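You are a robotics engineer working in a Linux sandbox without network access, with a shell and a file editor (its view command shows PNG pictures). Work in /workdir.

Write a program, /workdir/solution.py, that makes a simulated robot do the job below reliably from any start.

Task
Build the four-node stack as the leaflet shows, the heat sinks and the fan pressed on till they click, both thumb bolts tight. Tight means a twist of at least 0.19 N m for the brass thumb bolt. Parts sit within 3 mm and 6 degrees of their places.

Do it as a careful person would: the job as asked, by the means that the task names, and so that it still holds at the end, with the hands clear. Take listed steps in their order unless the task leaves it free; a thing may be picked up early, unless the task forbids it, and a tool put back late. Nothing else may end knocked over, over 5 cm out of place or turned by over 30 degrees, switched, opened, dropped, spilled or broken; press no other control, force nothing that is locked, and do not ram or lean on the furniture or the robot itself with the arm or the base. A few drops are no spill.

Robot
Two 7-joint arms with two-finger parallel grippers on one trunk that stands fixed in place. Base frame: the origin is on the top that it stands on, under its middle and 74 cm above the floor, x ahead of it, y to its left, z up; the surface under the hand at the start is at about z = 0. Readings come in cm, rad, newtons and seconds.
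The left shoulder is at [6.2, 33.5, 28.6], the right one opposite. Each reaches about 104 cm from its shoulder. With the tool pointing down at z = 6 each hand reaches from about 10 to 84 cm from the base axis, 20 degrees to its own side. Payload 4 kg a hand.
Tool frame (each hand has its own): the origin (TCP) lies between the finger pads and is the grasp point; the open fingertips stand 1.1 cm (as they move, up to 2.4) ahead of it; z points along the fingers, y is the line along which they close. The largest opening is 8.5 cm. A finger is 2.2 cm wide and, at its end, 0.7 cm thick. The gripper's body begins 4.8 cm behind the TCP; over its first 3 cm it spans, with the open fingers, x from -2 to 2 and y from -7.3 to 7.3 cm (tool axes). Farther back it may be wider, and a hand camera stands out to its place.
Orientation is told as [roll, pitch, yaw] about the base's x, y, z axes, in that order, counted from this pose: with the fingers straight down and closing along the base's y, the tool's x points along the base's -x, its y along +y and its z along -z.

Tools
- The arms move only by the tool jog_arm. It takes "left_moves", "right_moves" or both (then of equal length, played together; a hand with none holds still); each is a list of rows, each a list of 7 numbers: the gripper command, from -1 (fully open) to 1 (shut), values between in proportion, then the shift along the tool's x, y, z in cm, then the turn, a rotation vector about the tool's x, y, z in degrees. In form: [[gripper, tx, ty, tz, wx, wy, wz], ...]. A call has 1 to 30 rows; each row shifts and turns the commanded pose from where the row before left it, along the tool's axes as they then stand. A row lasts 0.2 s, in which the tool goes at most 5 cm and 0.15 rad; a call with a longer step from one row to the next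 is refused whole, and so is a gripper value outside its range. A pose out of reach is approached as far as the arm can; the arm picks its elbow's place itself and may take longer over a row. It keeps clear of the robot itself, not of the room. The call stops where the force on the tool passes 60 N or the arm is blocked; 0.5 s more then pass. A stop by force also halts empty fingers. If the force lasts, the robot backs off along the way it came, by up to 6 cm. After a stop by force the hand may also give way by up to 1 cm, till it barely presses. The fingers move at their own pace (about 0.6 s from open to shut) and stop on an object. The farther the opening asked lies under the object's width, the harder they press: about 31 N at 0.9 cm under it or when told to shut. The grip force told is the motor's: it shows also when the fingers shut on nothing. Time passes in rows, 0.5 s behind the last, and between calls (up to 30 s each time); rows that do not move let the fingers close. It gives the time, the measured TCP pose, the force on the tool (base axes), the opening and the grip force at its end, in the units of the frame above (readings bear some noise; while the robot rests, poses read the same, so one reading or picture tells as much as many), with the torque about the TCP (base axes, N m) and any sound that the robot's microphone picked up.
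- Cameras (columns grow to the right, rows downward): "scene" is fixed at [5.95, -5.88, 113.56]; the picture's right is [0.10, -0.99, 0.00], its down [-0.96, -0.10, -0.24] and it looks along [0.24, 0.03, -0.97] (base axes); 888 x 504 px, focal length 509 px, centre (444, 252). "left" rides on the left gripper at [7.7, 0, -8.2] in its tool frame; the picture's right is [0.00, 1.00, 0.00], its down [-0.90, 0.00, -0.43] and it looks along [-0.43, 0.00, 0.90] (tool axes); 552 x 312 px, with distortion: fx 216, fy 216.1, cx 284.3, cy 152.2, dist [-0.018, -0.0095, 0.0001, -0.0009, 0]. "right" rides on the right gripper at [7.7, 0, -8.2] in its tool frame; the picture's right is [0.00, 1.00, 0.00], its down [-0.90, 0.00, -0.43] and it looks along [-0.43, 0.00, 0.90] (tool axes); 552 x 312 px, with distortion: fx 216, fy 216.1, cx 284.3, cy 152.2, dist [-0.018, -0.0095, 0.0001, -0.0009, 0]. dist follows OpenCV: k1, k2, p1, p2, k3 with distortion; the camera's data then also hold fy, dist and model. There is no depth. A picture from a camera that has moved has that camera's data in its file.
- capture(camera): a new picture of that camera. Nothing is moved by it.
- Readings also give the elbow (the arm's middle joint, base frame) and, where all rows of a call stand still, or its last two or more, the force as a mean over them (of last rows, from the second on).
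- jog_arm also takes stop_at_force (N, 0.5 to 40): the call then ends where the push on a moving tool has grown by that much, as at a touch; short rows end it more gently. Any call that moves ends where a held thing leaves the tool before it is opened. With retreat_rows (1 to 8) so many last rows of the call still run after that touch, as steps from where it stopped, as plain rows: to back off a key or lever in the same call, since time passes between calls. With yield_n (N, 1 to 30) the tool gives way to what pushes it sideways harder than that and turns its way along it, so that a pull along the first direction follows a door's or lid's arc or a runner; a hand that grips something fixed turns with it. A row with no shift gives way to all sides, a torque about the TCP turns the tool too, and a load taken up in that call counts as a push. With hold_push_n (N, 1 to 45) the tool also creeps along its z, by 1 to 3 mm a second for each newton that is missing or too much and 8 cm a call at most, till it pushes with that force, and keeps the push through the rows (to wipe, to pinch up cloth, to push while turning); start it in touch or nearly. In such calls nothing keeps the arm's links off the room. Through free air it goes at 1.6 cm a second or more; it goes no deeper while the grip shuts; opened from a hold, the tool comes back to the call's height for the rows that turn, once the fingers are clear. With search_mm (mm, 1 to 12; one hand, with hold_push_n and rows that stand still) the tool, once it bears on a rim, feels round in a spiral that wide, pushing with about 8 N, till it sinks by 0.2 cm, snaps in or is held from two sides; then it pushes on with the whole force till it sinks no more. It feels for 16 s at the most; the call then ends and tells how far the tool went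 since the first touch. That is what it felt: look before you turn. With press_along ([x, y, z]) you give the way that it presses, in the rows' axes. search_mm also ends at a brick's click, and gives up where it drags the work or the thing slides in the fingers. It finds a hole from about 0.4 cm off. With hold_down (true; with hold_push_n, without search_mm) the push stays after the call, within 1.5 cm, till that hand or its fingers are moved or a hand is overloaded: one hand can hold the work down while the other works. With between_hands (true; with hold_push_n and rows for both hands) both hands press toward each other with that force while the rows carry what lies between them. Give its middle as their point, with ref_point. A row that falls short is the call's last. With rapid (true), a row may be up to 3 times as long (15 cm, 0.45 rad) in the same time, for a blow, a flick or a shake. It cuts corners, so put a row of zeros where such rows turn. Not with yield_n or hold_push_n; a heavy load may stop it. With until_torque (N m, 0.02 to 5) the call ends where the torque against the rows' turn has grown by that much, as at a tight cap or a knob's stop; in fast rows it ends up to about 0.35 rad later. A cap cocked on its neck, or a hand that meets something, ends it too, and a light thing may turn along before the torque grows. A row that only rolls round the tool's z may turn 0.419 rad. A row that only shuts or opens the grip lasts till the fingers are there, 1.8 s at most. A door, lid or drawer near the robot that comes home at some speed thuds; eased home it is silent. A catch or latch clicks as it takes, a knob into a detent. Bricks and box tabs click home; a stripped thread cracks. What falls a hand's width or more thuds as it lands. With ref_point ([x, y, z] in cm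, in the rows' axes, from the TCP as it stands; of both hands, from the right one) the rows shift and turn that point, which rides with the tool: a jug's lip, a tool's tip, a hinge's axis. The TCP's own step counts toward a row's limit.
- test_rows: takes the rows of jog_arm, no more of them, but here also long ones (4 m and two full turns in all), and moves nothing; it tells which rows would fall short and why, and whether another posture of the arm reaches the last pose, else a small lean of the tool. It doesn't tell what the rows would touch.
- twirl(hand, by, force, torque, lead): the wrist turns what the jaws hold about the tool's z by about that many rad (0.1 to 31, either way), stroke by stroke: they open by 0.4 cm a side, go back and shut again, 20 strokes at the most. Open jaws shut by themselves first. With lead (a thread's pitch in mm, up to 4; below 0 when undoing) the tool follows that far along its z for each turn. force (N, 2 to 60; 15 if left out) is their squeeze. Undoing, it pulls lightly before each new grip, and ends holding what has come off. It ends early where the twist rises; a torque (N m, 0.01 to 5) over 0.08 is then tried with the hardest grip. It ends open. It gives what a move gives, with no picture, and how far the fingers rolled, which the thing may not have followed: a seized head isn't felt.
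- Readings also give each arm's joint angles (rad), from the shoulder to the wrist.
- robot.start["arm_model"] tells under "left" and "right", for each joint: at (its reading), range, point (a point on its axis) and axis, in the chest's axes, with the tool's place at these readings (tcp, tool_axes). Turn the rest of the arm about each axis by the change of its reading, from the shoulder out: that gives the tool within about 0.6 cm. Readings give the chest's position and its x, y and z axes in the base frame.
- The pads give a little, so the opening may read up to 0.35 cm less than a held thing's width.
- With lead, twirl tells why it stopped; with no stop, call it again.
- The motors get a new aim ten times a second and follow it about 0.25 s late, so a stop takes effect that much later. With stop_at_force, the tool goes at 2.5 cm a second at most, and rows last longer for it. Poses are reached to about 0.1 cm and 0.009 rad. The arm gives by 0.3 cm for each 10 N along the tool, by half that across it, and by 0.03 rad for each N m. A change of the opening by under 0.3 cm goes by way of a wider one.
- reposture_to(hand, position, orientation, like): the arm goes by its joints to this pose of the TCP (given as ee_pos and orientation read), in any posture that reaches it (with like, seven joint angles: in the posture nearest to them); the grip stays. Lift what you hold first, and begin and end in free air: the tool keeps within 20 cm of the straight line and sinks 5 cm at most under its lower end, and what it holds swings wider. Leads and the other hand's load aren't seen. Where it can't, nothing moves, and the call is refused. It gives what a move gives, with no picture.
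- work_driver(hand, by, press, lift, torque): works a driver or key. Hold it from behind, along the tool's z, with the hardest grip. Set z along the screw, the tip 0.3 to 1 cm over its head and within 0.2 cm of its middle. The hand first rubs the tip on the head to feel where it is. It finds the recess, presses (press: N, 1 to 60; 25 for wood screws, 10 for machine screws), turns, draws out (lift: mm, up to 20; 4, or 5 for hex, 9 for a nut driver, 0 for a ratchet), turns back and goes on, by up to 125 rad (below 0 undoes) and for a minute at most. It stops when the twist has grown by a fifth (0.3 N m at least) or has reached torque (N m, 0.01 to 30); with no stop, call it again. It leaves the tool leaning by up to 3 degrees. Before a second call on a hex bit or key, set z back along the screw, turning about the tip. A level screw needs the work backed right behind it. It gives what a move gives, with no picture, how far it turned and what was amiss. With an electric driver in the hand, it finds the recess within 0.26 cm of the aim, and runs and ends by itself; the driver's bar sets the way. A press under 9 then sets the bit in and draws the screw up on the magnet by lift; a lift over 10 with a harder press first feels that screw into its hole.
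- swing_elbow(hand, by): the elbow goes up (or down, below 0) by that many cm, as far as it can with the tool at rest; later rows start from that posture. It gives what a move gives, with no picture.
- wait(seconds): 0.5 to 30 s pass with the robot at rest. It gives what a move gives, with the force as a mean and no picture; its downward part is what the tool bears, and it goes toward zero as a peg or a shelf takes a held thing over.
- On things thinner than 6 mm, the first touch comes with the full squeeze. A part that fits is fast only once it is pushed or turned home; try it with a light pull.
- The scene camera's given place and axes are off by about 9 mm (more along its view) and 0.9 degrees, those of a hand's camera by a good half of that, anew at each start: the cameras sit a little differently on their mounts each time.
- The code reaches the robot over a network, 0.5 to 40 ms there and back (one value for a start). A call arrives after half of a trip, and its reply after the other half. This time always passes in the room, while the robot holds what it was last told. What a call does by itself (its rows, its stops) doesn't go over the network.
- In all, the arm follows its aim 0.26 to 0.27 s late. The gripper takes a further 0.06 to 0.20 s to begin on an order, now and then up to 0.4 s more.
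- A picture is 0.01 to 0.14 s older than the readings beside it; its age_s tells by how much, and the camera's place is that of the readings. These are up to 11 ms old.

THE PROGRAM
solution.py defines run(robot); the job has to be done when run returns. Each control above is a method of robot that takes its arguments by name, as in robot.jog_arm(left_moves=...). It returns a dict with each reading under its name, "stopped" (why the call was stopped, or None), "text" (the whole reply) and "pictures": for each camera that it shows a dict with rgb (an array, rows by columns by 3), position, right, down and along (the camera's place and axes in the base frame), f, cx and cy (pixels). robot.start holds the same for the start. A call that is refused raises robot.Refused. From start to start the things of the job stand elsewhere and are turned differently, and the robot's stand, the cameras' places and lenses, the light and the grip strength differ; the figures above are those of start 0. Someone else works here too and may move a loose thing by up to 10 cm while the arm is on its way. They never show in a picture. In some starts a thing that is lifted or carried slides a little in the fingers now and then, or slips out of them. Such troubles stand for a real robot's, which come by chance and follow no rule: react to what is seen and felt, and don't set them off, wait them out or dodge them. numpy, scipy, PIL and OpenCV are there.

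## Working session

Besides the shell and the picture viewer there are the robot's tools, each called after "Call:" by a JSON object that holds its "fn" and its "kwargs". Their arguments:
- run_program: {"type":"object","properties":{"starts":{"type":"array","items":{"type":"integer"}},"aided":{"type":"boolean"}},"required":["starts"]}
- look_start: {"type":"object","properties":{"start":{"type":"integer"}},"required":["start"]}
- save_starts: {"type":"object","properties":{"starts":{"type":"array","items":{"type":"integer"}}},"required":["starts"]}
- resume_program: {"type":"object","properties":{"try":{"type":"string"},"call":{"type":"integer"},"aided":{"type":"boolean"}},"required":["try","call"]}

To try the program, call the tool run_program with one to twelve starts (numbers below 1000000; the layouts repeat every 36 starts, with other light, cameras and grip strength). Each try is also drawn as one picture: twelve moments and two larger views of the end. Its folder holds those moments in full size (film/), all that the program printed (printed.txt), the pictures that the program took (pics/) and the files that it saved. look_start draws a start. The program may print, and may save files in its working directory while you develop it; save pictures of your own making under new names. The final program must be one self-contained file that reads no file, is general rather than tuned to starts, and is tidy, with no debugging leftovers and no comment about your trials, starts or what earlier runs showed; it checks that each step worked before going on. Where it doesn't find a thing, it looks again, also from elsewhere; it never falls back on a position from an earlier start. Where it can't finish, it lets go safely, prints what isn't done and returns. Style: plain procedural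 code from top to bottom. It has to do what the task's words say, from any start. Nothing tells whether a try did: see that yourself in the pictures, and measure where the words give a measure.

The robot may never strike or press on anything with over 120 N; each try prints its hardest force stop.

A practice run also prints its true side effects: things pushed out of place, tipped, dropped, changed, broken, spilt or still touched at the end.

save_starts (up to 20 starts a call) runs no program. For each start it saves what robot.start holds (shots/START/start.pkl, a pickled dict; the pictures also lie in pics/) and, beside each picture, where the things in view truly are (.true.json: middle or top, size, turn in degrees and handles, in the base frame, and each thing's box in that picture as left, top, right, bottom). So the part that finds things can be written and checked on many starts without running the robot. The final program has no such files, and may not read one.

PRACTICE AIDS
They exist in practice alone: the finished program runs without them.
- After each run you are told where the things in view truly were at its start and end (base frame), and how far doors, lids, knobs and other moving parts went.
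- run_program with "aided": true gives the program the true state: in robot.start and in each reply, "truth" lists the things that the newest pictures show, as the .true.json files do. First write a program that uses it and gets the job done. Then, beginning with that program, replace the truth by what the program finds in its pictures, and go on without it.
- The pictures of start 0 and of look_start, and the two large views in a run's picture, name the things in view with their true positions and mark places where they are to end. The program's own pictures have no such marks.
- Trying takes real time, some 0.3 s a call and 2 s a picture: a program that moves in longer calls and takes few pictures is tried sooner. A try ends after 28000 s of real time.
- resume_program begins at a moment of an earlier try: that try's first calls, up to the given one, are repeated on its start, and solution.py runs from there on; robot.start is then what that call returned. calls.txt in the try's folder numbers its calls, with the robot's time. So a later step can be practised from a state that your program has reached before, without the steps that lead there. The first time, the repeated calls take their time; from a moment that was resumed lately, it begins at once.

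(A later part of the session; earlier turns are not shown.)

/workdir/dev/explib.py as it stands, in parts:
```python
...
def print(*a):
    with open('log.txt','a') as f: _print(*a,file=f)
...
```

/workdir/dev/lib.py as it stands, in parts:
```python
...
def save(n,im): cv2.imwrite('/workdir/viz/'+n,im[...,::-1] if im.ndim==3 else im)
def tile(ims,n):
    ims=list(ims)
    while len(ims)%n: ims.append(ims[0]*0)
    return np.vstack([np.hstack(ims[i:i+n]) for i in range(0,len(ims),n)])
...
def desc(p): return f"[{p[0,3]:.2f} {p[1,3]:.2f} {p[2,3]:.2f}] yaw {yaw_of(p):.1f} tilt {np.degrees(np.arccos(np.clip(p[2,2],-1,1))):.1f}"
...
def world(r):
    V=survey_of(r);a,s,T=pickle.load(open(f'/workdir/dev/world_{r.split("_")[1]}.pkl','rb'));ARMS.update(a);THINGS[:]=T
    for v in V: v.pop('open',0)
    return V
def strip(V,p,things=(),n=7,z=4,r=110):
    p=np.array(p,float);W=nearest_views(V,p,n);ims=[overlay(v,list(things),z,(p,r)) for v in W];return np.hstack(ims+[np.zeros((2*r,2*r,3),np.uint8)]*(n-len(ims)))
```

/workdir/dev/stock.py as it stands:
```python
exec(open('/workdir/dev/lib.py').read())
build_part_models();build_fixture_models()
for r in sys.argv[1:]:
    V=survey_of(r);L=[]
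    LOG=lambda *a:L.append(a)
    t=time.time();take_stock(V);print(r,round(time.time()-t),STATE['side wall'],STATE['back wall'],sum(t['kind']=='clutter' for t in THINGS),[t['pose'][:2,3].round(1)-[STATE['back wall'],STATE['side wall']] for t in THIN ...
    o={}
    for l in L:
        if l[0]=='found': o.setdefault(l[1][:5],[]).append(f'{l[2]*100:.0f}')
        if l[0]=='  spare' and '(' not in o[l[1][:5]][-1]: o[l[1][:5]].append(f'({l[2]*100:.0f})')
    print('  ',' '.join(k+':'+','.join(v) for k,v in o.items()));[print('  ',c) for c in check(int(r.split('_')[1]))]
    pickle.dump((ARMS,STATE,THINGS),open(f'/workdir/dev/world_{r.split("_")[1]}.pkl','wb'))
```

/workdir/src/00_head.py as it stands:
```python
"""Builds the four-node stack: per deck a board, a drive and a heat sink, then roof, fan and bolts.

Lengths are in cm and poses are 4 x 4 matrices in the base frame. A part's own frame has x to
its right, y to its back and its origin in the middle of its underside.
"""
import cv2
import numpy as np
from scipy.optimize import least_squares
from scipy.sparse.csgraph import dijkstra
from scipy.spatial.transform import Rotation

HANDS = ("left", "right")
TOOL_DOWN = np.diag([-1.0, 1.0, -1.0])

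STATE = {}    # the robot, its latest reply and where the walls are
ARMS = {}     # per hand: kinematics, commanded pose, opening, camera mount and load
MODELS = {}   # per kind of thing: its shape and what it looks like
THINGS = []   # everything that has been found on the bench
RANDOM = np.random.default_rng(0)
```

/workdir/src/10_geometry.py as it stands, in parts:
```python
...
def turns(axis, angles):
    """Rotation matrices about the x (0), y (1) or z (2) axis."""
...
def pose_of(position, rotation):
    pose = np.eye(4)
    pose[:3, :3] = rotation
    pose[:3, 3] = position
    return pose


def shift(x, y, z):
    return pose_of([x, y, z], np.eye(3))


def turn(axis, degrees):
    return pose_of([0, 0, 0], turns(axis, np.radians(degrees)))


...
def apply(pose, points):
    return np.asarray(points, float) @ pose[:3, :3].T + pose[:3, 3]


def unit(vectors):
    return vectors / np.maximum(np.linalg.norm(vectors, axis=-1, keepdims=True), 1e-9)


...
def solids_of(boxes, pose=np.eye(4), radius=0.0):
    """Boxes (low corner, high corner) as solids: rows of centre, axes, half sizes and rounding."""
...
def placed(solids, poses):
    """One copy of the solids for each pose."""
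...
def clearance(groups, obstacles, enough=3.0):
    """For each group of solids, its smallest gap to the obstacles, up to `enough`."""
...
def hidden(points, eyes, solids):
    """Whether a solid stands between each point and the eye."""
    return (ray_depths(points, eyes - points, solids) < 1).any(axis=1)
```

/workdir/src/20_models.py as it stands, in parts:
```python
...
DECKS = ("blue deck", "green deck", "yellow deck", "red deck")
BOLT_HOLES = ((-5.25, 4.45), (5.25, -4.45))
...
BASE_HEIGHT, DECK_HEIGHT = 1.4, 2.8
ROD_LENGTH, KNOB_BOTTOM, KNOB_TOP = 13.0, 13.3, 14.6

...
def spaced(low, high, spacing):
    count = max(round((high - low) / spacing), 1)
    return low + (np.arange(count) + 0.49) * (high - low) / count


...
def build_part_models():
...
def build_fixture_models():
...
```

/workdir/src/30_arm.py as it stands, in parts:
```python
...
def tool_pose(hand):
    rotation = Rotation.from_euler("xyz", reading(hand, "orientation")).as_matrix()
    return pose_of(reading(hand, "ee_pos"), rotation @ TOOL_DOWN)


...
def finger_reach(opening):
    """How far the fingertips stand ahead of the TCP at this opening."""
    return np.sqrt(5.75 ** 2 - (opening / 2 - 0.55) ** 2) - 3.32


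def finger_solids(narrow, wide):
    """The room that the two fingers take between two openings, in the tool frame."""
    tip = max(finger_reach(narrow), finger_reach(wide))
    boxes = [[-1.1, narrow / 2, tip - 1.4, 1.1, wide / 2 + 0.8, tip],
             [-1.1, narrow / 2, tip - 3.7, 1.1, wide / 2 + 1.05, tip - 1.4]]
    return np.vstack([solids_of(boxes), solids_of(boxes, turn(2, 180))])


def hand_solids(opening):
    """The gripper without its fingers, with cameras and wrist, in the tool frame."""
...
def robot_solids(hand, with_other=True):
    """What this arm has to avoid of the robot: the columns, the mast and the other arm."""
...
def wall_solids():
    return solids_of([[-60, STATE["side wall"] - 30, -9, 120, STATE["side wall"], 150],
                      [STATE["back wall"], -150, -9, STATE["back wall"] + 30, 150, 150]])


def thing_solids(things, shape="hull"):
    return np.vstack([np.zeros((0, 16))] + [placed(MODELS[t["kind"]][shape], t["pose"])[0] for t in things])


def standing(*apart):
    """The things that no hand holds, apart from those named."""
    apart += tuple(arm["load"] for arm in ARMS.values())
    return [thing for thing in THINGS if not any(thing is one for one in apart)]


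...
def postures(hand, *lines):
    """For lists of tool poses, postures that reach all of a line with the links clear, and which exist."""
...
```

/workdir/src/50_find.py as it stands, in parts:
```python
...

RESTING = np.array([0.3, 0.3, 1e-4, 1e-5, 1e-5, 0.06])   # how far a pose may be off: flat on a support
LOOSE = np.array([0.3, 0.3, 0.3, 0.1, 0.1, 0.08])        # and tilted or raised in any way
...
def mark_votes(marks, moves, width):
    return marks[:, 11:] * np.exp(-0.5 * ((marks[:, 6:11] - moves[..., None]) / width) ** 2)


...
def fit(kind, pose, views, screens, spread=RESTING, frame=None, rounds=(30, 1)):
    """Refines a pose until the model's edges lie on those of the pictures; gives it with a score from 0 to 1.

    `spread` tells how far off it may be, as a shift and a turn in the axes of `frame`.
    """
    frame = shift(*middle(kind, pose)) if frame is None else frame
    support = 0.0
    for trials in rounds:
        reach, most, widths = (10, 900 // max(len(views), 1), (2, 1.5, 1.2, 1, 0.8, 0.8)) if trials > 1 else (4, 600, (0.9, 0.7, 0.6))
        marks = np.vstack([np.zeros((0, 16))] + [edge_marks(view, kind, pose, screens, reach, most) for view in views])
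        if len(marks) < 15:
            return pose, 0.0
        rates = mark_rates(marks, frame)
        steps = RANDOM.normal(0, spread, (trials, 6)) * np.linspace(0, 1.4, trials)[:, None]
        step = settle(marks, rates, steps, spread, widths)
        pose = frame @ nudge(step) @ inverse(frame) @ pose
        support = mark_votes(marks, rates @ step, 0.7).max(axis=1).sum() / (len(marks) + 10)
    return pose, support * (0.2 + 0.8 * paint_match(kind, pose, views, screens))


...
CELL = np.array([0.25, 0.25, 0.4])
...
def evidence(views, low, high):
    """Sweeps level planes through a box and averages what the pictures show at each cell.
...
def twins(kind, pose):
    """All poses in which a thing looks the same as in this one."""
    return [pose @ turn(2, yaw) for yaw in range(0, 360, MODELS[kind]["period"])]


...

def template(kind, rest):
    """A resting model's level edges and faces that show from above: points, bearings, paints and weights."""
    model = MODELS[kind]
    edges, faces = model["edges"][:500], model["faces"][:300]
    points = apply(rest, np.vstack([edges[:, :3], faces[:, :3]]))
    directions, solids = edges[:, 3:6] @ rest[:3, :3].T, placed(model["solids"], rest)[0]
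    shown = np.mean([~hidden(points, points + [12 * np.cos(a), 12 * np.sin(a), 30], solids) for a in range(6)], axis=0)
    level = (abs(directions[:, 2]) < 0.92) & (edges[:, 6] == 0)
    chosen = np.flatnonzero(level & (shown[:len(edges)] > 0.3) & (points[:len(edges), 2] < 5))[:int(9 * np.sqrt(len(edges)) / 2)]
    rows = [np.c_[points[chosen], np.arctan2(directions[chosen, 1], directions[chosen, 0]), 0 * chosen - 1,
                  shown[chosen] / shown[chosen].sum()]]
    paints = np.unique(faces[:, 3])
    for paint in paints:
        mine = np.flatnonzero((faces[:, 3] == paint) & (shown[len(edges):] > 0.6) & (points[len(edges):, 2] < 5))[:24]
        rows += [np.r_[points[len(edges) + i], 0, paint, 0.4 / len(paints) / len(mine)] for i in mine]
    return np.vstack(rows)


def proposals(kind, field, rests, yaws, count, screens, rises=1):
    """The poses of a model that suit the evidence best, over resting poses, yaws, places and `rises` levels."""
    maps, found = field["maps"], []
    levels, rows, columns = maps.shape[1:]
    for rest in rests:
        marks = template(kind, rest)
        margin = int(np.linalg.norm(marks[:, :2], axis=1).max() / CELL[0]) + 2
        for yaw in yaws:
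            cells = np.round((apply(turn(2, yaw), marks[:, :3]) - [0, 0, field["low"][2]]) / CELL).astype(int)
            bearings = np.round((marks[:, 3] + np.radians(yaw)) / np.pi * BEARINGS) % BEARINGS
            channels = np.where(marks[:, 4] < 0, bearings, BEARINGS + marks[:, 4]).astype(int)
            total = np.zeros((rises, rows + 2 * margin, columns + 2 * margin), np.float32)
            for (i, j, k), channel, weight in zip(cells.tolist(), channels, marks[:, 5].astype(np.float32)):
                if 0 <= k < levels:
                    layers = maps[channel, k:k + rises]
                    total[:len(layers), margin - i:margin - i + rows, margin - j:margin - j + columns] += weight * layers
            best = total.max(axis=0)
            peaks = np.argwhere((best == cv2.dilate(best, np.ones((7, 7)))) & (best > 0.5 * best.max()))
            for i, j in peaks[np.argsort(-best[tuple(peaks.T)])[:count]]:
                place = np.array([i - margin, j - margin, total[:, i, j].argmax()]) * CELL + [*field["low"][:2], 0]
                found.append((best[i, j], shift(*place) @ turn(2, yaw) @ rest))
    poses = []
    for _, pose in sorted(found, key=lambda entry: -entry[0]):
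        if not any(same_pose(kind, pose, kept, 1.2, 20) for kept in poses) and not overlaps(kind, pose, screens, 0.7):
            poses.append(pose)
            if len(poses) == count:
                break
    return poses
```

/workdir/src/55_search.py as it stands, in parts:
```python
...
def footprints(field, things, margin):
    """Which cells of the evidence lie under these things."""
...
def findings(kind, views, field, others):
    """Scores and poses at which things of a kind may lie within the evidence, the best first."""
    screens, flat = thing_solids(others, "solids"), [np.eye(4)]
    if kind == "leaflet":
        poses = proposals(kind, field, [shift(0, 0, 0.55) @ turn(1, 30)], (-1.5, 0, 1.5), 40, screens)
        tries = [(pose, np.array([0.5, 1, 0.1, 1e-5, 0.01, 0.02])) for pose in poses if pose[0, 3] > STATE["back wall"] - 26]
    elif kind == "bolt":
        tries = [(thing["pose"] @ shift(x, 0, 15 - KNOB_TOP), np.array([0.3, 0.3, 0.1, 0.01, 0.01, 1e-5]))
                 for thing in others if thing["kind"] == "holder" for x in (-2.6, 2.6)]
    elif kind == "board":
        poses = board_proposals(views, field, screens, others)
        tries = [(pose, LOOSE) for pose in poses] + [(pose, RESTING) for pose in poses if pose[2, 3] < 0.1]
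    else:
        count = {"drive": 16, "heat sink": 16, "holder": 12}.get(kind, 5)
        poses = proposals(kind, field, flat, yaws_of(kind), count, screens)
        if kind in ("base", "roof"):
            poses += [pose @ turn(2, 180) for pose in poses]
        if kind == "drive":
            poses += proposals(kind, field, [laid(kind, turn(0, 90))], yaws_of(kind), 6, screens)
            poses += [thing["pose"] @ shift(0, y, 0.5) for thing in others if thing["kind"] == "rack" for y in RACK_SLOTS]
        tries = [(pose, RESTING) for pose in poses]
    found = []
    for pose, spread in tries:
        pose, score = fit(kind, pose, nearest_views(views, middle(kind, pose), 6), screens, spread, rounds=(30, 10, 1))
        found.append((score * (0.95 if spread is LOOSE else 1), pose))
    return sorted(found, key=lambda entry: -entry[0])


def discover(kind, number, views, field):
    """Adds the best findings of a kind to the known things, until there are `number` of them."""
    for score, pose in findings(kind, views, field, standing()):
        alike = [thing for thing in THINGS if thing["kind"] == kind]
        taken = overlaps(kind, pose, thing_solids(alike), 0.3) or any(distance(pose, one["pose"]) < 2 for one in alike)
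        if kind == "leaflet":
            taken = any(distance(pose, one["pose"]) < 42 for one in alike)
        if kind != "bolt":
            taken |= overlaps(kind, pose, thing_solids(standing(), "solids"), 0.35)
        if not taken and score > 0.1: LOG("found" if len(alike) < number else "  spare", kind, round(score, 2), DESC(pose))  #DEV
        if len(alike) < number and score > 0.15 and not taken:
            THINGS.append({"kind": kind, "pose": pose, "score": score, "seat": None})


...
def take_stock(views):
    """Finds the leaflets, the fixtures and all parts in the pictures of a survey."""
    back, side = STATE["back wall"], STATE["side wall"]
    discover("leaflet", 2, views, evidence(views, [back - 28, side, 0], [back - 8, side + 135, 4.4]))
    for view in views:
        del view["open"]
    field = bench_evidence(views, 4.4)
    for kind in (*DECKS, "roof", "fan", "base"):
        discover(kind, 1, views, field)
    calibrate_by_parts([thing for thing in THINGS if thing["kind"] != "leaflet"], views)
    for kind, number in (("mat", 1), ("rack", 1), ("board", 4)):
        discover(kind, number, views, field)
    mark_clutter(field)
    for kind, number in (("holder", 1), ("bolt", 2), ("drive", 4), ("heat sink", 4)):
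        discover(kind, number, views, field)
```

```bash
cd /workdir && python - <<'EOF'
s=open('src/50_find.py').read()
a=s.index('def template(');b=s.index('def proposals(')
s=s[:a]+'''def template(kind, rest, top):
    """A resting model's level edges and faces that show from above: points, bearings, paints and weights."""
    model = MODELS[kind]
    edges, faces = model["edges"][:500], model["faces"][:300]
    points = apply(rest, np.vstack([edges[:, :3], faces[:, :3]]))
    directions, solids = edges[:, 3:6] @ rest[:3, :3].T, placed(model["solids"], rest)[0]
    shown = np.mean([~hidden(points, points + [12 * np.cos(a), 12 * np.sin(a), 30], solids) for a in range(6)], axis=0)
    shown *= points[:, 2] < top
    level = (abs(directions[:, 2]) < 0.92) & (edges[:, 6] == 0)
    chosen = np.flatnonzero(level & (shown[:len(edges)] > 0.3))[:int(4.5 * np.sqrt(len(edges)))]
    rows = [np.c_[points[chosen], np.arctan2(directions[chosen, 1], directions[chosen, 0]), 0 * chosen - 1,
                  shown[chosen] / shown[chosen].sum()]]
    paints = np.unique(faces[:, 3])
    for paint in paints:
        mine = np.flatnonzero((faces[:, 3] == paint) & (shown[len(edges):] > 0.6))[:24]
        rows += [np.r_[points[len(edges) + i], 0, paint, 0.4 / len(paints) / len(mine)] for i in mine]
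    return np.vstack(rows)


'''+s[b:]
s=s.replace("marks = template(kind, rest)",'marks = template(kind, rest, field["low"][2] + levels * CELL[2])')
s=s.replace('''        support = mark_votes(marks, rates @ step, 0.7).max(axis=1).sum() / (len(marks) + 10)
''','''        on, before, after = mark_votes(marks, rates @ step + [[0], [-2.2], [2.2]], 0.7).max(axis=2).sum(axis=1)
        support = (on - CH * (before + after)) / (len(marks) + 10)
''').replace("RESTING = np","CH=float(__import__('os').environ.get('CH',0.4))\nRESTING = np")
open('src/50_find.py','w').write(s)
s=open('src/55_search.py').read()
a=s.index('    elif kind == "bolt":');b=s.index('    elif kind == "board":')
s=s[:a]+'''    elif kind == "bolt":
        poses = proposals(kind, field, [shift(0, 0, HOLDER_FLOOR)], [0], 10, screens)
        tries = [(pose, np.array([0.3, 0.3, 0.1, 0.01, 0.01, 1e-5])) for pose in poses]
    elif kind == "holder":
        feet = [thing["pose"][:3, 3] * [1, 1, 0] for thing in others if thing["kind"] == "bolt"]
        tries = [(shift(*(a + b) / 2) @ turn(2, np.degrees(np.arctan2(*(b - a)[1::-1]))), RESTING)
                 for a, b in zip(feet, feet[1:])]
'''+s[b:]
s=s.replace(', "holder": 12}','}')
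s=s.replace('''        if kind != "bolt":
''','''        if kind not in ("bolt", "holder"):
''')
s=s.replace('''    for kind, number in (("holder", 1), ("bolt", 2), ("drive", 4), ("heat sink", 4)):
        discover(kind, number, views, field)
''','''    discover("bolt", 2, views, evidence(views, [20, side, 13.8], [back, side + 40, 15.0]))
    field["maps"] = field["maps"][..., :int(70 / CELL[1])]
    for kind, number in (("holder", 1), ("drive", 4), ("heat sink", 4)):
        discover(kind, number, views, field)
''')
open('src/55_search.py','w').write(s)
s=open('src/20_models.py').read()
s=s.replace("ROD_LENGTH, KNOB_BOTTOM, KNOB_TOP = 13.0, 13.3, 14.6","ROD_LENGTH, KNOB_BOTTOM, KNOB_TOP, HOLDER_FLOOR = 13.0, 13.3, 14.6, 0.4")
open('src/20_models.py','w').write(s)
s=open('dev/stock.py').read()
s=s.replace(",sum(t['kind']=='clutter' for t in THINGS),[t['pose'][:2,3].round(1)-[STATE['back wall'],STATE['side wall']] for t in THINGS if t['kind'] in('leaflet','fan','holder')])",",*[(t['pose'][:2,3]-[STATE['back wall'],STATE['side wall']]).round().astype(int) for t in THINGS if t['kind'] in('leaflet','fan')],end='')").replace("l[1][:5]","l[1][:3]")
open('dev/stock.py','w').write(s)
EOF
cat > dev/all.sh <<'EOF'
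# usage: all.sh script  -> runs it on all surveyed layouts, two at a time
export OMP_NUM_THREADS=1 OPENBLAS_NUM_THREADS=1
cat /workdir/dev/surveys.txt | xargs -n 1 -P 2 sh -c "python $* \$0 > /tmp/out_\$0.txt 2>&1"
for r in $(cat /workdir/dev/surveys.txt); do cat /tmp/out_$r.txt; done
EOF
echo 9_0 10_1 9_2 10_3 10_4 10_5 10_6 10_7 10_8 10_9 10_10 10_11 10_12 10_13 9_19 > dev/surveys.txt; sh dev/all.sh dev/stock.py
```

```text
9_0 27 -44.25 74.75 [-20  43] [-20 106] [-19  70]   lea:55,41 blu:42 gre:36 yel:36 red:43 roo:34 fan:53 bas:47,(31) mat:39 rac:48 boa:34,27,24,23 bol:35,33 hol:52 dri:25,23,22,21 hea:43,38,35,33
10_1 25 -44.5 74.75 [-21  47] [-20 106] [-15  76]   lea:57,45 blu:40 gre:40 yel:37 red:41 roo:25 fan:53 bas:49 mat:33 rac:47 boa:29,25,21,18 bol:33,30 hol:49 dri:23,21,19,12,11,10,10 hea:37,31,29,26
   BAD drive [64.1, -30.6, 1.1] yaw -155.0 tilt 0: d 17.85 dyaw 6.6 dtilt 0.0 sc 0.21
9_2 25 -89.5 69.5 [-21  44] [-20 105] [-20  76]   lea:49,45 blu:37 gre:36 yel:26 red:39 roo:21 fan:39 bas:46,(30) mat:17 rac:35 boa:29,26,24,23 bol:40,39 hol:56 dri:24,22,21,17,(10) hea:39,34,32
   BAD heat sink [41.0, -79.0, 0.7] yaw -146.0 tilt 0: d 15.76 dyaw 2.6 dtilt 0.0 sc 0.39
10_3 27 -44.5 74.5 [-20  43] [-20 105] [-13  72]   lea:56,48 blu:37 gre:40 yel:33 red:35 roo:28 fan:42 bas:44,(26) mat:27 rac:45 boa:29,27,26,24 bol:33,33 hol:49 dri:20,18,14 hea:40,39,33,33
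   BAD drive [66.1, -30.7, 1.1] yaw -8.0 tilt 0: d 18.19 dyaw 81.2 dtilt 0.0 sc 0.18
   BAD drive [46.6, -30.8, 1.1] yaw -167.0 tilt 0: d 7.62 dyaw 12.5 dtilt 0.0 sc 0.20
10_4 25 -44.25 74.75 [-20  43] [-20 105] [-18  72]   lea:54,46 blu:41 gre:37 yel:41 red:40 roo:32 fan:48 bas:44,(26) mat:45 rac:49 boa:28,28,21,19 bol:29,29 hol:46 dri:21,20,19,18 hea:37,34,29,26
10_5 24 -44.5 74.75 [-21  45] [-20 106] [-13  73]   lea:55,46 blu:42 gre:37 yel:39 red:43 roo:27 fan:53 bas:50,(28) mat:33 rac:35 boa:33,29,29,24 bol:33,32 hol:49 dri:23,21,18,15 hea:42,37,33,33
10_6 25 -49.5 74.75 [-20  44] [-20 106] [-14  72]   lea:56,50 blu:42 gre:41 yel:43 red:40 roo:22 fan:54,(10) bas:51,(29) mat:44 rac:42 boa:31,29,26,26 bol:31,27 hol:51 dri:23,20,20,14 hea:35,35,35,32
   BAD drive [62.7, -33.1, 1.1] yaw 179.0 tilt 0: d 16.60 dyaw 1.0 dtilt 0.0 sc 0.23
10_7 24 -44.5 74.75 [-21  43] [-20 106] [-12  76]   lea:51,43 blu:34 gre:31 yel:32 red:35 roo:21 fan:37 bas:45,(23) mat:32 rac:45 boa:24,24,17,13 bol:33,31 hol:48 dri:23,18,18,17 hea:38,38,35,29
   BAD board [19.9, -39.0, 1.9] yaw 60.0 tilt 13: d 15.79 dyaw 84.5 dtilt 12.6 sc 0.24
10_8 29 -44.5 74.5 [-21  45] [-20 106] [-12  74]   lea:51,48 blu:41 gre:40 yel:30 red:43 roo:22 fan:45 bas:42,(29) mat:53 rac:40 boa:33,33,31,24 bol:39,37 hol:62 dri:26,25,23,18 hea:44,40,38
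   BAD heat sink [16.2, -23.2, 0.7] yaw -173.0 tilt 0: d 34.25 dyaw 29.7 dtilt 0.0 sc 0.40
10_9 29 -64.5 74.75 [-22  47] [-20 106] [-7 74]   lea:51,49 blu:38 gre:34 yel:31 red:43 roo:17 fan:42 bas:38,(26) mat:39 rac:32,(13) boa:25,21,20,20 bol:29,28 hol:40 dri:23,20,17,16,(13) hea:31,29,27,26
10_10 27 -74.5 74.75 [-20  43] [-20 106] [-17  77]   lea:54,44 blu:43 gre:36 yel:38 red:44 roo:31 fan:55 bas:51,(36) mat:24 rac:36 boa:24,22,22,20 bol:32,32 hol:46 dri:21,20,18,17,(12) hea:39,39,32,30
10_11 26 -44.5 74.5 [-20  43] [-20 105] [-11  76]   lea:46,42 blu:33 gre:33 yel:28 red:34 roo:23 fan:33,(12) bas:41,(25) mat:36 rac:41 boa:28,28,24,21 bol:35,30 hol:52 dri:25,24,20,18,(11) hea:44,42,40,32
10_12 26 -59.5 69.75 [-21  46] [-20 106] [-14  79]   lea:50,40 blu:40 gre:40 yel:33 red:43 roo:31 fan:46 bas:48,(32) mat:33 rac:52 boa:30,26,25,24 bol:41,35 hol:47 dri:19,17,16,15,(13) hea:40,36,21
   BAD drive [60.0, -42.4, 1.1] yaw -155.0 tilt 0: d 10.82 dyaw 10.0 dtilt 0.0 sc 0.17
10_13 27 -54.5 74.75 [-21  45] [-20 106] [-18  75]   lea:56,50 blu:39 gre:40 yel:35 red:38 roo:30 fan:49 bas:43,(33) mat:27 rac:39 boa:23,22,22,21 bol:30,28 hol:41 dri:18,17,16,16 hea:33,33,28,23
9_19 24 -89.5 69.75 [-20  42] [-20 106] [-24  74]   lea:51,44 blu:41 gre:40 yel:31 red:42 roo:23 fan:45 bas:47,(33) mat:33 rac:37 boa:31,25,22,19 bol:30,29 hol:55 dri:22,20,19,18,(13) hea:41,40,39,38
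```

```bash
cd /workdir && python - <<'EOF'
s=open('src/55_search.py').read()
s=s.replace('''    for kind, number in (("holder", 1), ("drive", 4), ("heat sink", 4)):
        discover(kind, number, views, field)
''','''    for kind, number in (("holder", 1), ("heat sink", 4), ("drive", 4)):
        field["maps"][:, :, footprints(field, THINGS, 0.3)] = 0
        discover(kind, number, views, field)
''').replace("score > 0.15","score > 0.12")
open('src/55_search.py','w').write(s)
s=open('src/50_find.py').read()
s=s.replace("best > 0.5 * best.max()","best > 0.3 * best.max()")
open('src/50_find.py','w').write(s)
EOF
sh dev/all.sh dev/stock.py | sed 's/ -[0-9].*boa/ boa/'; cat > /tmp/t.py <<'EOF'
exec(open('/workdir/dev/lib.py').read())
build_part_models();build_fixture_models()
ims=[]
for r,p in (('10_7',[19.9,-39,1.9]),('10_3',[46.6,-30.8,1.1]),('10_8',[16.2,-23.2,.7]),('10_12',[60,-42.4,1.1])):
    V=world(r);ims.append(strip(V,p,THINGS,z=3))
save('a.jpg',np.vstack(ims))
EOF
python /tmp/t.py
```

```text
9_0 25 boa:34,27,24,22 bol:35,33 hol:52 hea:43,38,35,33 dri:25,23,22,21,(17)
10_1 24 boa:29,25,21,18 bol:33,30 hol:49 hea:37,31,29,26 dri:23,21,19,12,(10)
   BAD drive [64.1, -30.6, 1.1] yaw -155.0 tilt 0: d 17.85 dyaw 6.6 dtilt 0.0 sc 0.21
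9_2 26 boa:29,26,24,23 bol:40,39 hol:56 hea:39,34,32 dri:24,22,21,17,(11)
   BAD heat sink [41.0, -79.0, 0.7] yaw -146.0 tilt 0: d 15.76 dyaw 2.6 dtilt 0.0 sc 0.39
10_3 28 boa:29,27,26,24 bol:33,33 hol:49 hea:39,39,33,33 dri:20,18,18,14
10_4 28 boa:28,28,21,19 bol:29,29 hol:46 hea:34,29,27 dri:21,20,19,18
   BAD heat sink [43.9, -34.8, 0.7] yaw -121.0 tilt 0: d 7.73 dyaw 63.5 dtilt 0.0 sc 0.27
10_5 27 boa:33,29,29,24 bol:33,32 hol:49 hea:42,38,33,33 dri:22,21,18,15,(11)
10_6 28 boa:31,29,26,26 bol:31,27 hol:52 hea:35,35,35,32 dri:23,20,20,14,(11)
10_7 27 boa:24,24,17,13 bol:33,31 hol:48 hea:38,38,34,29 dri:23,18,18,17,(11)
10_8 28 boa:33,33,31,24 bol:39,37 hol:62 hea:44,41,40,38 dri:26,25,23,18
10_9 27 boa:25,21,20,20 bol:29,28 hol:40 hea:31,29,27,25 dri:23,20,18,16
10_10 21 boa:24,22,22,20 bol:32,32 hol:46 hea:39,39,32,30 dri:21,20,17,17,(13)
10_11 21 boa:28,28,24,21 bol:35,30 hol:52 hea:44,42,40,32 dri:25,24,20,18
10_12 22 boa:30,26,25,24 bol:41,35 hol:47 hea:40,36,35 dri:19,17,17,16,(10)
10_13 21 boa:23,22,22,21 bol:30,28 hol:41 hea:33,33,28,23 dri:18,18,16,16
9_19 19 boa:31,25,22,19 bol:30,29 hol:55 hea:41,40,39,38 dri:22,20,19,18,(12)
```

View /workdir/viz/a.jpg

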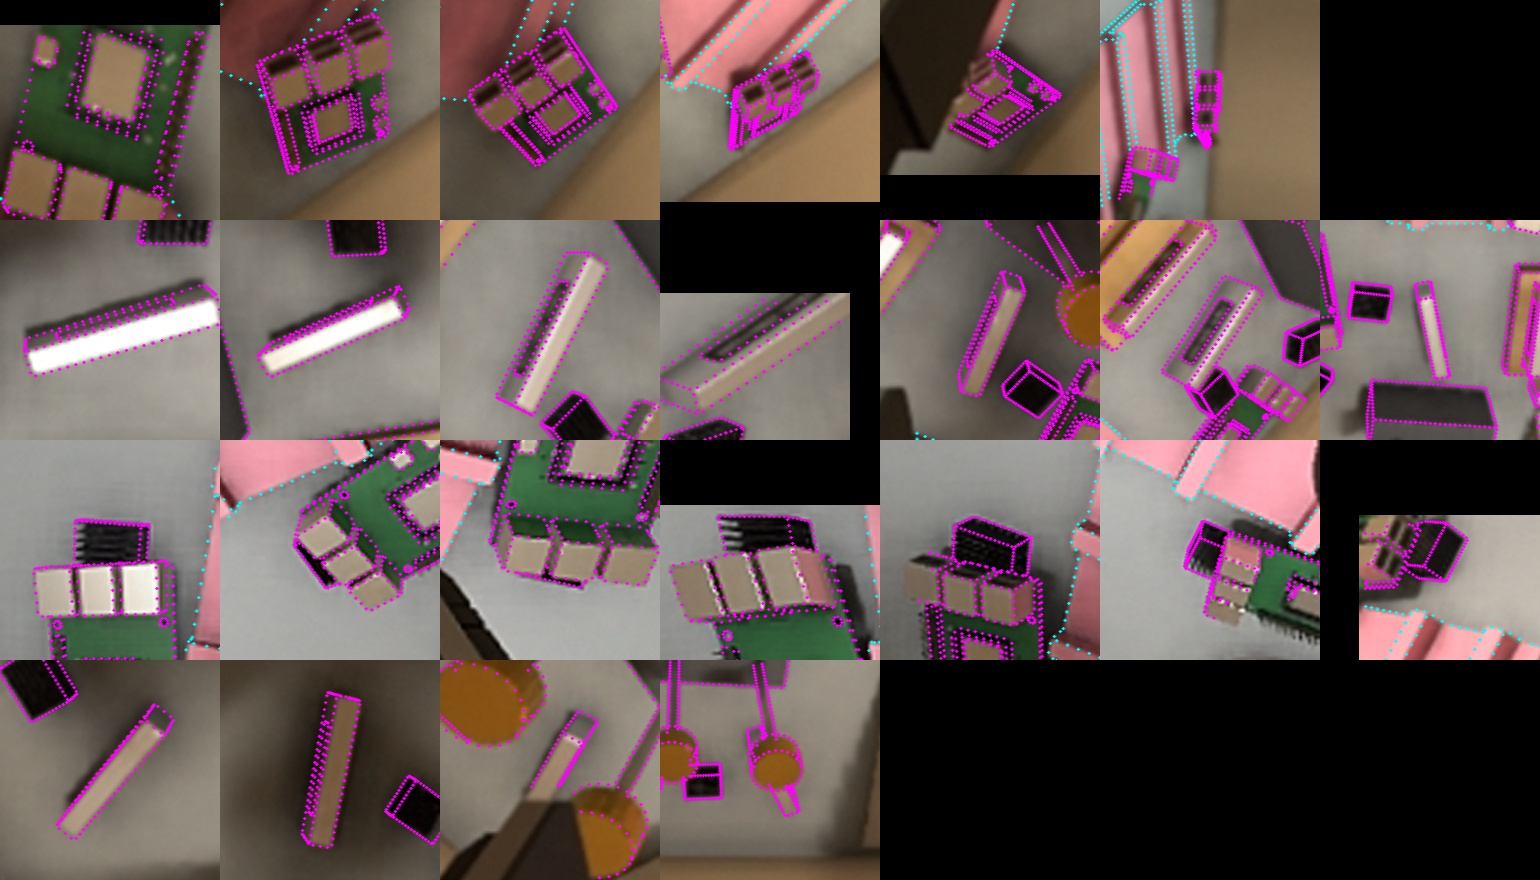

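```bash
cd /workdir
cat > src/60_plan.py <<'EOF'


# ---------------------------------------------------------------- choosing grasps

PICK_GAP, RELEASE_GAP = 0.8, 0.45   # how much wider than a part the fingers open
LEANS = (0, -10, 10, -20, 20, -32, 32, -45, 45)


def grasps_on(kind, yaw, centre, width, length, top, floors, cost, slides=(0,), leans=LEANS):
    """Grasps on two opposite faces, `width` apart, with the fingers reaching down to one of the `floors`."""
    pad = np.array([[x, 0, finger_reach(width) - z] for x in spaced(-1.1, 1.1, 0.2) for z in spaced(0, 2.4, 0.06)])
    grasps = []
    for rank, floor in enumerate(floors):
        for slide in slides:
            for lean in leans:
                dip = 1.1 * np.sin(np.radians(lean))
                tool = (shift(slide - dip, 0, floor + abs(dip)) @ turn(1, lean)
                        @ pose_of([0, 0, finger_reach(width)], TOOL_DOWN))
                touching = apply(tool, pad)
                share = np.mean((abs(touching[:, 0]) < length / 2) & (touching[:, 2] < top))
                for flip in (0, 180):
                    pose = shift(*centre, 0) @ turn(2, yaw) @ tool @ turn(2, flip)
                    parts = np.vstack([finger_solids(width + 0.1, width + PICK_GAP), hand_solids(width + PICK_GAP)])
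                    if share > 0.06 and clearance(placed(parts, pose), MODELS[kind]["solids"])[0] > 0:
                        grasps.append({"pose": pose, "width": width,
                                       "cost": cost + 0.6 * rank + 0.3 * abs(slide) + (lean / 30) ** 2 + 0.1 / share})
    return grasps


def build_grasps():
    deck = grasps_on(DECKS[0], 0, (0, 3.9), 1.8, 7.8, 1.2, [0.45], 0, (0, -2, 2))
    for x, y in BOLT_HOLES:
        for centre in ((x, y), (-x, y)):
            deck += sum((grasps_on(DECKS[0], yaw, centre, 1.5, 1.5, 2.8, [0.6, 1.35], 3) for yaw in (0, 90)), [])
    grasps = {kind: deck for kind in DECKS}
    grasps["board"] = (grasps_on("board", 0, (3.0, 0.05), 5.2, 1.5, 1.5, [0.35], 0, (0, -0.4, 0.4))
                       + grasps_on("board", 0, (0.3, 0), 5.6, 7, 0.16, [-0.08], 1.5, (0, -1.2), [0])
                       + grasps_on("board", 90, (3.4, 0), 1.9, 5, 1.6, [0.35, 0.8], 0.8, (0, -1, 1)))
    grasps["drive"] = (grasps_on("drive", 0, (0, 0), 1.1, 7, 2.2, [1.1, 1.45], 0, (0, -2, 2))
                       + grasps_on("drive", 90, (0, 0), 7, 1.1, 2.2, [0.2, 1.1], 1.5, (0, -1.15, 1.15)))
    grasps["heat sink"] = (grasps_on("heat sink", 90, (0, 0), 2.8, 2.2, 1.3, [0.45, 0.15], 0)
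                           + grasps_on("heat sink", 0, (0, 0), 2.2, 2.8, 1.3, [0.45, 0.15], 0.4))
    grasps["roof"] = sum((grasps_on("roof", yaw, (0, 0), 5.68, 5.68, 1.1, [0.43], 0) for yaw in (0, 90)), [])
    grasps["fan"] = grasps_on("fan", 0, (0, 0), 5, 5, 2, [1.0], 0, (0, -1.2, 1.2))
    grasps["bolt"] = grasps_on("bolt", 0, (0, 0), 2.4, 2.2, KNOB_TOP, [KNOB_BOTTOM], 0)
    for kind, some in grasps.items():
        MODELS[kind]["grasps"] = [dict(grasp, pose=twin @ grasp["pose"]) for twin in twins(kind, np.eye(4)) for grasp in some]


def lifted(tools, height):
    """Tool poses raised as steeply as the fingers can slide off what lies between them."""
    raised = np.array(tools)
    closing = raised[..., :3, 1]
    raised[..., :3, 3] += height * unit([0, 0, 1] - closing * closing[..., 2:])
    return raised


def grasp_costs(hand, tools, widths, gap, rise, others):
    """What it costs to come down to each tool pose (infinite if blocked or out of reach), and the postures above."""
    joints, found = postures(hand, *[lifted(tools, height) for height in (rise, rise / 2, -0.4)])
    found &= (tools[:, 2, 2] < -0.45) & (abs(tools[:, 2, 1]) < 0.65)
    room = np.vstack([thing_solids(others, "solids"), wall_solids(), robot_solids(hand, False)])
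    bench = solids_of([[-9, -150, -9, 120, 150, -0.15]])
    costs = np.full(len(tools), np.inf)
    for width in np.unique(widths[found]):
        mine = found & (widths == width)
        fingers, body = finger_solids(width, width + gap), hand_solids(width + gap)
        near = np.min([clearance(placed(fingers, lifted(tools[mine], height)), room, 0.4) for height in (0, 2)], axis=0)
        far = np.min([clearance(placed(body, lifted(tools[mine], height)), np.vstack([room, bench]), 2.0)
                      for height in (0, rise / 2, rise)], axis=0)
        free = (near > 0.03) & (far > 0.4) & (clearance(placed(fingers, tools[mine]), bench) > 0)
        costs[mine] = np.where(free, 2 * (0.4 - near) + 0.8 * (2.0 - far), np.inf)
    slack = (ARMS[hand]["limits"] - abs(joints)).min(axis=(0, 2))
    return costs + 3 * np.maximum(0.3 - slack, 0) + abs(joints[0, :, 2]), joints[0]


def rise_of(kind, pose):
    """How high above this pose a part is clear of what it sits in."""
    if kind == "bolt" and np.linalg.norm(pose[:2, 3] - STACK[0]["pose"][:2, 3]) < 7.4:
        return ROD_LENGTH + 2.2
    return 6.0 if kind == "bolt" else 5.0


def plan_move(thing, goals):
    """The ways to carry a thing to one of the goal poses in a single grasp, the cheapest first."""
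    kind, others = thing["kind"], standing(thing)
    above = [shift(0, 0, height) @ thing["pose"] for height in (0.7, 1.5, 2.5)]
    loose = [one for one in others if "grasps" in MODELS[one["kind"]] and not one["seated"]]
    if clearance(placed(MODELS[kind]["solids"], above), thing_solids(loose, "solids")).min() < -0.15:
        return []
    grasps = MODELS[kind]["grasps"]
    poses, widths, own = [np.array([grasp[key] for grasp in grasps]) for key in ("pose", "width", "cost")]
    plans = []
    for hand in HANDS:
        picks, starts = grasp_costs(hand, thing["pose"] @ poses, widths, PICK_GAP, rise_of(kind, thing["pose"]), others)
        usable = np.flatnonzero(np.isfinite(picks))
        if not len(usable) or not len(goals):
            continue
        tools = (np.array(goals)[:, None] @ poses[usable]).reshape(-1, 4, 4)
        index = np.tile(usable, len(goals))
        costs, ends = grasp_costs(hand, tools, widths[index], RELEASE_GAP, rise_of(kind, goals[0]), others)
        costs += (own + picks)[index] + 0.1 * abs(ends - starts[index]).max(axis=1) + 0.3 * (tool_pose(hand)[2, 3] > 48)
        plans += [{"thing": thing, "hand": hand, "grasp": grasps[index[i]], "goal": goals[i // len(usable)],
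                   "posture": starts[index[i]], "cost": costs[i]} for i in np.argsort(costs)[:6] if np.isfinite(costs[i])]
    return sorted(plans, key=lambda plan: plan["cost"])


def free_places(thing, rest):
    """Poses on bare spots of the bench where a thing can be put down to be grasped anew."""
    side, hull = STATE["side wall"], MODELS[thing["kind"]]["hull"]
    room = np.vstack([thing_solids(standing(thing)), wall_solids(), robot_solids("left", False)])
    poses = np.array([shift(x, y, 0) @ turn(2, yaw) @ rest for x, y, yaw in
                      RANDOM.uniform([10, side + 8, 0], [STATE["back wall"] - 24, side + 82, 360], (3000, 3))])
    space = clearance(placed(hull, poses), room, 3.0)
    space -= 0.3 * np.maximum(28 - np.linalg.norm(poses[:, :2, 3] - ARMS["right"]["points"][0, :2], axis=1), 0) * (space > 1) / 4
    return [poses[i] for i in np.argsort(-space, kind="stable")[:60] if space[i] > 0.5]


def plan_detour(thing, seat):
    """Ways to put a thing down upright where it can be grasped well for its seat."""
    plans = plan_move(thing, free_places(thing, np.eye(4)))
    here = thing["pose"]
    for plan in plans:
        thing["pose"] = plan["goal"]
        plan["cost"] += 3 + min([onward["cost"] for onward in plan_move(thing, [seat])], default=20)
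    thing["pose"] = here
    return plans


def seat_of(kind):
    """The seated part on which the next part of a kind goes, and its pose on that part."""
    deck = next((thing for thing in STACK[::-1] if thing["kind"] in DECKS), STACK[0])
    latest = {thing["kind"]: thing for thing in STACK}
    if kind == "board":
        return deck, shift(0, -1.7, 0.8)
    if kind == "drive":
        return deck, shift(0, 3.9, 0.3)
    if kind == "heat sink":
        return latest["board"], shift(-1.2, 0, 0.34)
    if kind == "fan":
        return latest["roof"], shift(0, 0, 0.3)
    if kind == "bolt":
        return latest["roof"], shift(*BOLT_HOLES["bolt" in latest], 1.0 - ROD_LENGTH)
    return deck, shift(0, 0, BASE_HEIGHT if deck is STACK[0] else DECK_HEIGHT)
EOF
python - <<'EOF'
import re
s=open('/workdir/src/00_head.py').read()
s=s.replace("RANDOM =","STACK = []    # the base and the parts seated on it so far\nRANDOM =")
open('/workdir/src/00_head.py','w').write(s)
s=open('/workdir/src/55_search.py').read()
s=s.replace('"seat": None','"seated": False')
open('/workdir/src/55_search.py','w').write(s)
EOF
cat > dev/plan.py <<'EOF'
exec(open('/workdir/dev/lib.py').read())
build_part_models();build_fixture_models();t=time.time();build_grasps()
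for r in sys.argv[1:]:
    world(r)
    for t in THINGS: t['seated']=False
    STACK[:]=[t for t in THINGS if t['kind']=='base'];STACK[0]['seated']=True;out=[];t0=time.time()
    for kind in [k for d in DECKS for k in (d,'board','drive','heat sink')]+['roof','fan','bolt','bolt']:
        sup,off=seat_of(kind);seat=sup['pose']@off;C=[t for t in THINGS if t['kind']==kind and not t['seated']]
        P=sum((plan_move(t,[seat]) for t in C),[]);tag=''
        if not P: P=sum((plan_detour(t,seat) for t in C),[]);tag='*'
        if not C: th={'kind':kind};THINGS.append(th);out.append(kind[:2]+'?')
        elif not P: th=C[0];out.append(f"\n   FAIL {kind} {desc(th['pose'])}\n")
        else:
            p=min(P,key=lambda p:p['cost']);th=p['thing'];lean=np.degrees(np.arccos(min(1,-p['grasp']['pose'][2,2])))
            out.append(f"{tag}{kind[:2]}{p['hand'][0].upper()}{p['cost']:.0f}"+(f"/{lean:.0f}" if lean>1 else ''))
        th['pose']=seat;th['seated']=True;STACK.append(th)
    print(r,round(time.time()-t0),*out)
EOF
sh dev/all.sh dev/plan.py
```

```text
9_0 3 blL1 boL1/10 drL1 heR2 grR1 boL1/10 drL1 heR3/20 yeR1 boL2/20 drL1 
   FAIL heat sink [11.05 -26.88 -0.00] yaw 83.7 tilt 0.0
 reL1 boL6/45 *drL7/20 
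   FAIL heat sink [63.67 -39.73 0.00] yaw 139.4 tilt 0.0
 roL1 faL1 boR1 boR1
10_1 2 blL0 boL1/10 drL1 heR2/20 grR1/10 boL1 drR1 heL3/20 yeR1 boL1 drR2 heR4/20 reL0 boL2/20 
   FAIL drive [-6.24 9.10 0.55] yaw 88.9 tilt 90.0
 
   FAIL heat sink [53.54 -37.29 -0.00] yaw 18.6 tilt 0.0
 roL0 faL1 boR1 boR1
9_2 2 blL1/20 boR2/20 drR2/10 heR2/20 grL2/20 boR2/10 drR3/10 heR2/20 yeR5/45 boR3/20 *drR8/32 heR4/32 reR1 boR2/10 
   FAIL drive [64.65 -76.48 0.00] yaw 56.2 tilt 0.0
 he? roR2/10 faR2/10 boR1/10 boR1/10
10_3 2 blL0 boL1/10 drL1 heL2/10 grR1/10 boL1/10 drR2/10 heR2 yeR1 boL1/10 drR3/20 heL2/20 reL0 *boR7/20 drL3 
   FAIL heat sink [51.42 -39.83 0.00] yaw 146.2 tilt 0.0
 roL0 faL1 boR1 boR1
10_4 4 blL1 boL1 drL1 heR2 grR1/10 boL1/10 drL1 heL3/20 yeR1 boL2/20 *drL7/20 
   FAIL heat sink [50.66 -38.54 -0.00] yaw 122.5 tilt 0.0
 reL0 boR3/32 *drR7 he? roL1 faL1 boR1 boR1
10_5 2 blL1 boL1 drL1 heR1 grR1 boL1/10 drL1 heR3/20 yeR1 boL2 drL1 heL3/20 reL1 boL4/32 drL2 
   FAIL heat sink [46.73 -41.25 -0.00] yaw 166.3 tilt 0.0
 roL1 faL2 boL0/10 boR1
10_6 2 blL0 boL1/10 drL1 heR1/10 grL1 boL2/20 drL1/10 heL3/20 yeR1 boR2 drR3/10 *heR8/32 reL0 boL3/20 
   FAIL drive [62.56 -32.97 -0.00] yaw 178.9 tilt 0.0
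 
   FAIL heat sink [57.00 -43.97 0.00] yaw 155.1 tilt 0.0
 roL0 faL1 boR1 boR1/10
10_7 2 blL1 boL1/10 drL1/10 heR3 grR1 boL1/10 drL1 
   FAIL heat sink [58.32 -38.65 -0.00] yaw 68.5 tilt 0.0
 yeR1 boR2 drL1 
   FAIL heat sink [32.89 -41.97 -0.00] yaw 38.8 tilt 0.0
 reL1 boL2/20 drL1/20 
   FAIL heat sink [48.34 -39.43 -0.00] yaw -13.1 tilt 0.0
 roL1 faL1 boR1 boR1
10_8 2 blL0 boL1 drL1 heR2/10 grR1 boL1/10 drL1 heR3/10 yeR1 boR2/10 drL1 
   FAIL heat sink [54.38 -42.02 0.00] yaw 74.4 tilt 0.0
 reL0 boL2/20 drL2/20 heL2/20 roL0 faL1 boR1 boR1
10_9 4 blL0 boL1/20 drL2/20 heR3/10 grL0 boL2 drL2/10 *heR6 yeR2/10 boR2/10 drR2 *heR6/10 reL0 boR3/32 drR2/10 *heR6/20 roL1 faL2 boR1 boR1/10
10_10 2 blL0 boL2/20 drR2/10 heR3/20 grL0 boR3/32 drR2 heR8/45 yeL1 boR5/45 drR2 heR4/20 reL0 boR4/32 *drR7/20 heR2/10 roL1/10 faL1 boR1/10 boR2/10
10_11 2 blL1 boL1/10 drL1 heL1/10 grR1 boL1/10 drL1 heL1/10 yeR1 boL1/10 drR4/32 heL2/20 reL0 boL4/32 *drR7 heR2/10 roL1 faL1/10 boR1 boR1
10_12 1 blL0 boL1 drL1 heR3 grL0 boL3 drR2/10 heR4/10 yeR1/10 boR2/20 drR4/10 
   FAIL heat sink [20.14 -53.02 -0.00] yaw 95.5 tilt 0.0
 reL0 
   FAIL board [15.88 -42.24 1.20] yaw -150.4 tilt 17.3
 
   FAIL drive [34.31 -37.93 0.55] yaw 94.6 tilt 90.0
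 he? roL0 faL1/10 boR1 boR1/20
10_13 2 blL1 boL1/10 drL1/10 heR2/10 grL1/10 boR3/20 drR2/10 heR2/10 yeL2/20 *boR9/45 drL2/20 heR4/20 reL0 
   FAIL board [18.16 -40.80 0.28] yaw 32.5 tilt 3.6
 drR2 
   FAIL heat sink [18.37 -50.04 0.00] yaw 102.6 tilt 0.0
 roL1 faL1 boR1/10 boR2/20
9_19 1 blL1/10 boR2/20 drR2/10 heR3/20 grL1/20 boR2/20 drR2/10 heR6/45 yeR5/32 boR2/10 drR2/10 
   FAIL heat sink [46.38 -86.88 -0.00] yaw 17.2 tilt 0.0
 reL2/20 boR5 drR2 
   FAIL heat sink [55.41 -84.16 -0.00] yaw 16.4 tilt 0.0
 roR1/10 faR2/10 boR1/20 boR1/10
```

```bash
cd /workdir && python - <<'EOF'
s=open('src/60_plan.py').read()
a=s.index('def plan_move(');b=s.index('def free_places(')
s=s[:a]+'''def plan_move(thing, goals, skew=(0, 0)):
    """The ways to carry a thing to one of the goal poses in a single grasp, the cheapest first.

    With a `skew` (yaw and roll in degrees) the hand comes askew, and the squeeze turns the thing in line.
    """
    kind, others = thing["kind"], standing(thing)
    above = [shift(0, 0, height) @ thing["pose"] for height in (0.7, 1.5, 2.5)]
    loose = [one for one in others if "grasps" in MODELS[one["kind"]] and not one["seated"]]
    if not goals or clearance(placed(MODELS[kind]["solids"], above), thing_solids(loose, "solids")).min() < -0.15:
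        return []
    grasps = MODELS[kind]["grasps"]
    poses, widths, own = [np.array([grasp[key] for grasp in grasps]) for key in ("pose", "width", "cost")]
    yaw, roll = np.radians(skew)
    gap, picks = PICK_GAP + 2.4 * abs(np.sin(yaw)) + abs(roll), thing["pose"] @ poses
    tips = picks[:, :3, 3] + 2 * picks[:, :3, 2]
    rolls = Rotation.from_rotvec(roll * unit(np.cross(picks[:, :3, 1], [0, 0, 1]))).as_matrix()
    picks[:, :3, :3] = turns(2, yaw) @ rolls @ picks[:, :3, :3]
    picks[:, :3, 3] = tips - 2 * picks[:, :3, 2] + [0, 0, abs(roll)]
    plans = []
    for hand in HANDS:
        first, starts = grasp_costs(hand, picks, widths, gap, rise_of(kind, thing["pose"]), others)
        usable = np.flatnonzero(np.isfinite(first) & (widths + gap < 8.5))
        if len(goals) > 1:
            usable = usable[np.argsort((own + first)[usable])[:12]]
        if not len(usable):
            continue
        tools = (np.array(goals)[:, None] @ poses[usable]).reshape(-1, 4, 4)
        index = np.tile(usable, len(goals))
        costs, ends = grasp_costs(hand, tools, widths[index], RELEASE_GAP, rise_of(kind, goals[0]), others)
        costs += (own + first)[index] + 0.1 * abs(ends - starts[index]).max(axis=1) + 3 * abs(yaw) + 6 * abs(roll)
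        for i in np.argsort(costs)[:min(np.isfinite(costs).sum(), 4)]:
            plans.append({"thing": thing, "hand": hand, "grasp": grasps[index[i]], "pick": picks[index[i]], "gap": gap,
                          "posture": starts[index[i]], "goal": goals[i // len(usable)], "final": True, "cost": costs[i]})
    return sorted(plans, key=lambda plan: plan["cost"])


'''+s[b:]
a=s.index('def plan_detour(');b=s.index('def seat_of(')
s=s[:a]+'''def plan_detour(thing, seat):
    """Ways to put a thing down upright where it can be grasped well for its seat."""
    goals = free_places(thing, np.eye(4))
    yaws = (0, 15, -15, 30, -30, 45, -45)[:7 if thing["kind"] == "heat sink" else 5]
    plans = plan_move(thing, goals)
    if not plans or plans[0]["cost"] > 4:
        plans = [plan for yaw in yaws for roll in (0, 12, -12) for plan in plan_move(thing, goals, (yaw, roll))]
    plans, here = sorted(plans, key=lambda plan: plan["cost"])[:10], thing["pose"]
    for plan in plans:
        thing["pose"] = plan["goal"]
        onward = min([second["cost"] for second in plan_move(thing, [seat])], default=20)
        plan.update(final=False, cost=plan["cost"] + 2 + onward)
    thing["pose"] = here
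    return plans


'''+s[b:]
s=s.replace("LEANS = (0, -10, 10, -20, 20, -32, 32, -45, 45)","LEANS = (0, -10, 10, -20, 20, -32, 32, -45, 45, -56, 56)")
open('src/60_plan.py','w').write(s)
s=open('dev/plan.py').read()
s=s.replace("            out.append(f","            if p['cost']>4.5: out.append(f").replace("if lean>1 else ''))","if lean>1 else '')+(f\"g{p['gap']:.1f}\" if p['gap']>.81 else ''))")
open('dev/plan.py','w').write(s)
EOF
sh dev/all.sh dev/plan.py
```

```text
9_0 8 *heR6/20g1.4 boL6/45 *drL6/20 *heL7/32g1.4
10_1 3 
   FAIL drive [-6.24 9.10 0.55] yaw 88.9 tilt 90.0
 *heR7/10g1.6
9_2 4 *drR7/32 *drR7/20g1.0 he?
10_3 3 *boR6/20 *heR7/10g2.2
10_4 5 *drR6 *heR8/10g2.2 *drL6/20 he?
10_5 3 *heR7/20g1.6
10_6 5 *heR6/32 *drR5g1.0 *heR7/10g2.2
10_7 10 *heR5/10g1.4 *heL7/32g2.0 *heR7/10g1.6
10_8 3 
   FAIL heat sink [54.38 -42.02 0.00] yaw 74.4 tilt 0.0

10_9 4 *heR5 *heR5/20 *heR5/10
10_10 2 heR7/45 boR5/45 *drR5/20
10_11 2 *drR6
10_12 5 *heR6/20g1.0 *boR9/45g1.6 *drR10/56 he?
10_13 8 *boL5/20g2.0 *boL5/20g1.0 *heL7/32g2.0
9_19 3 heR5/45 yeR5/32 *heR7/10g1.4 
   FAIL heat sink [46.38 -86.88 -0.00] yaw 17.2 tilt 0.0
```

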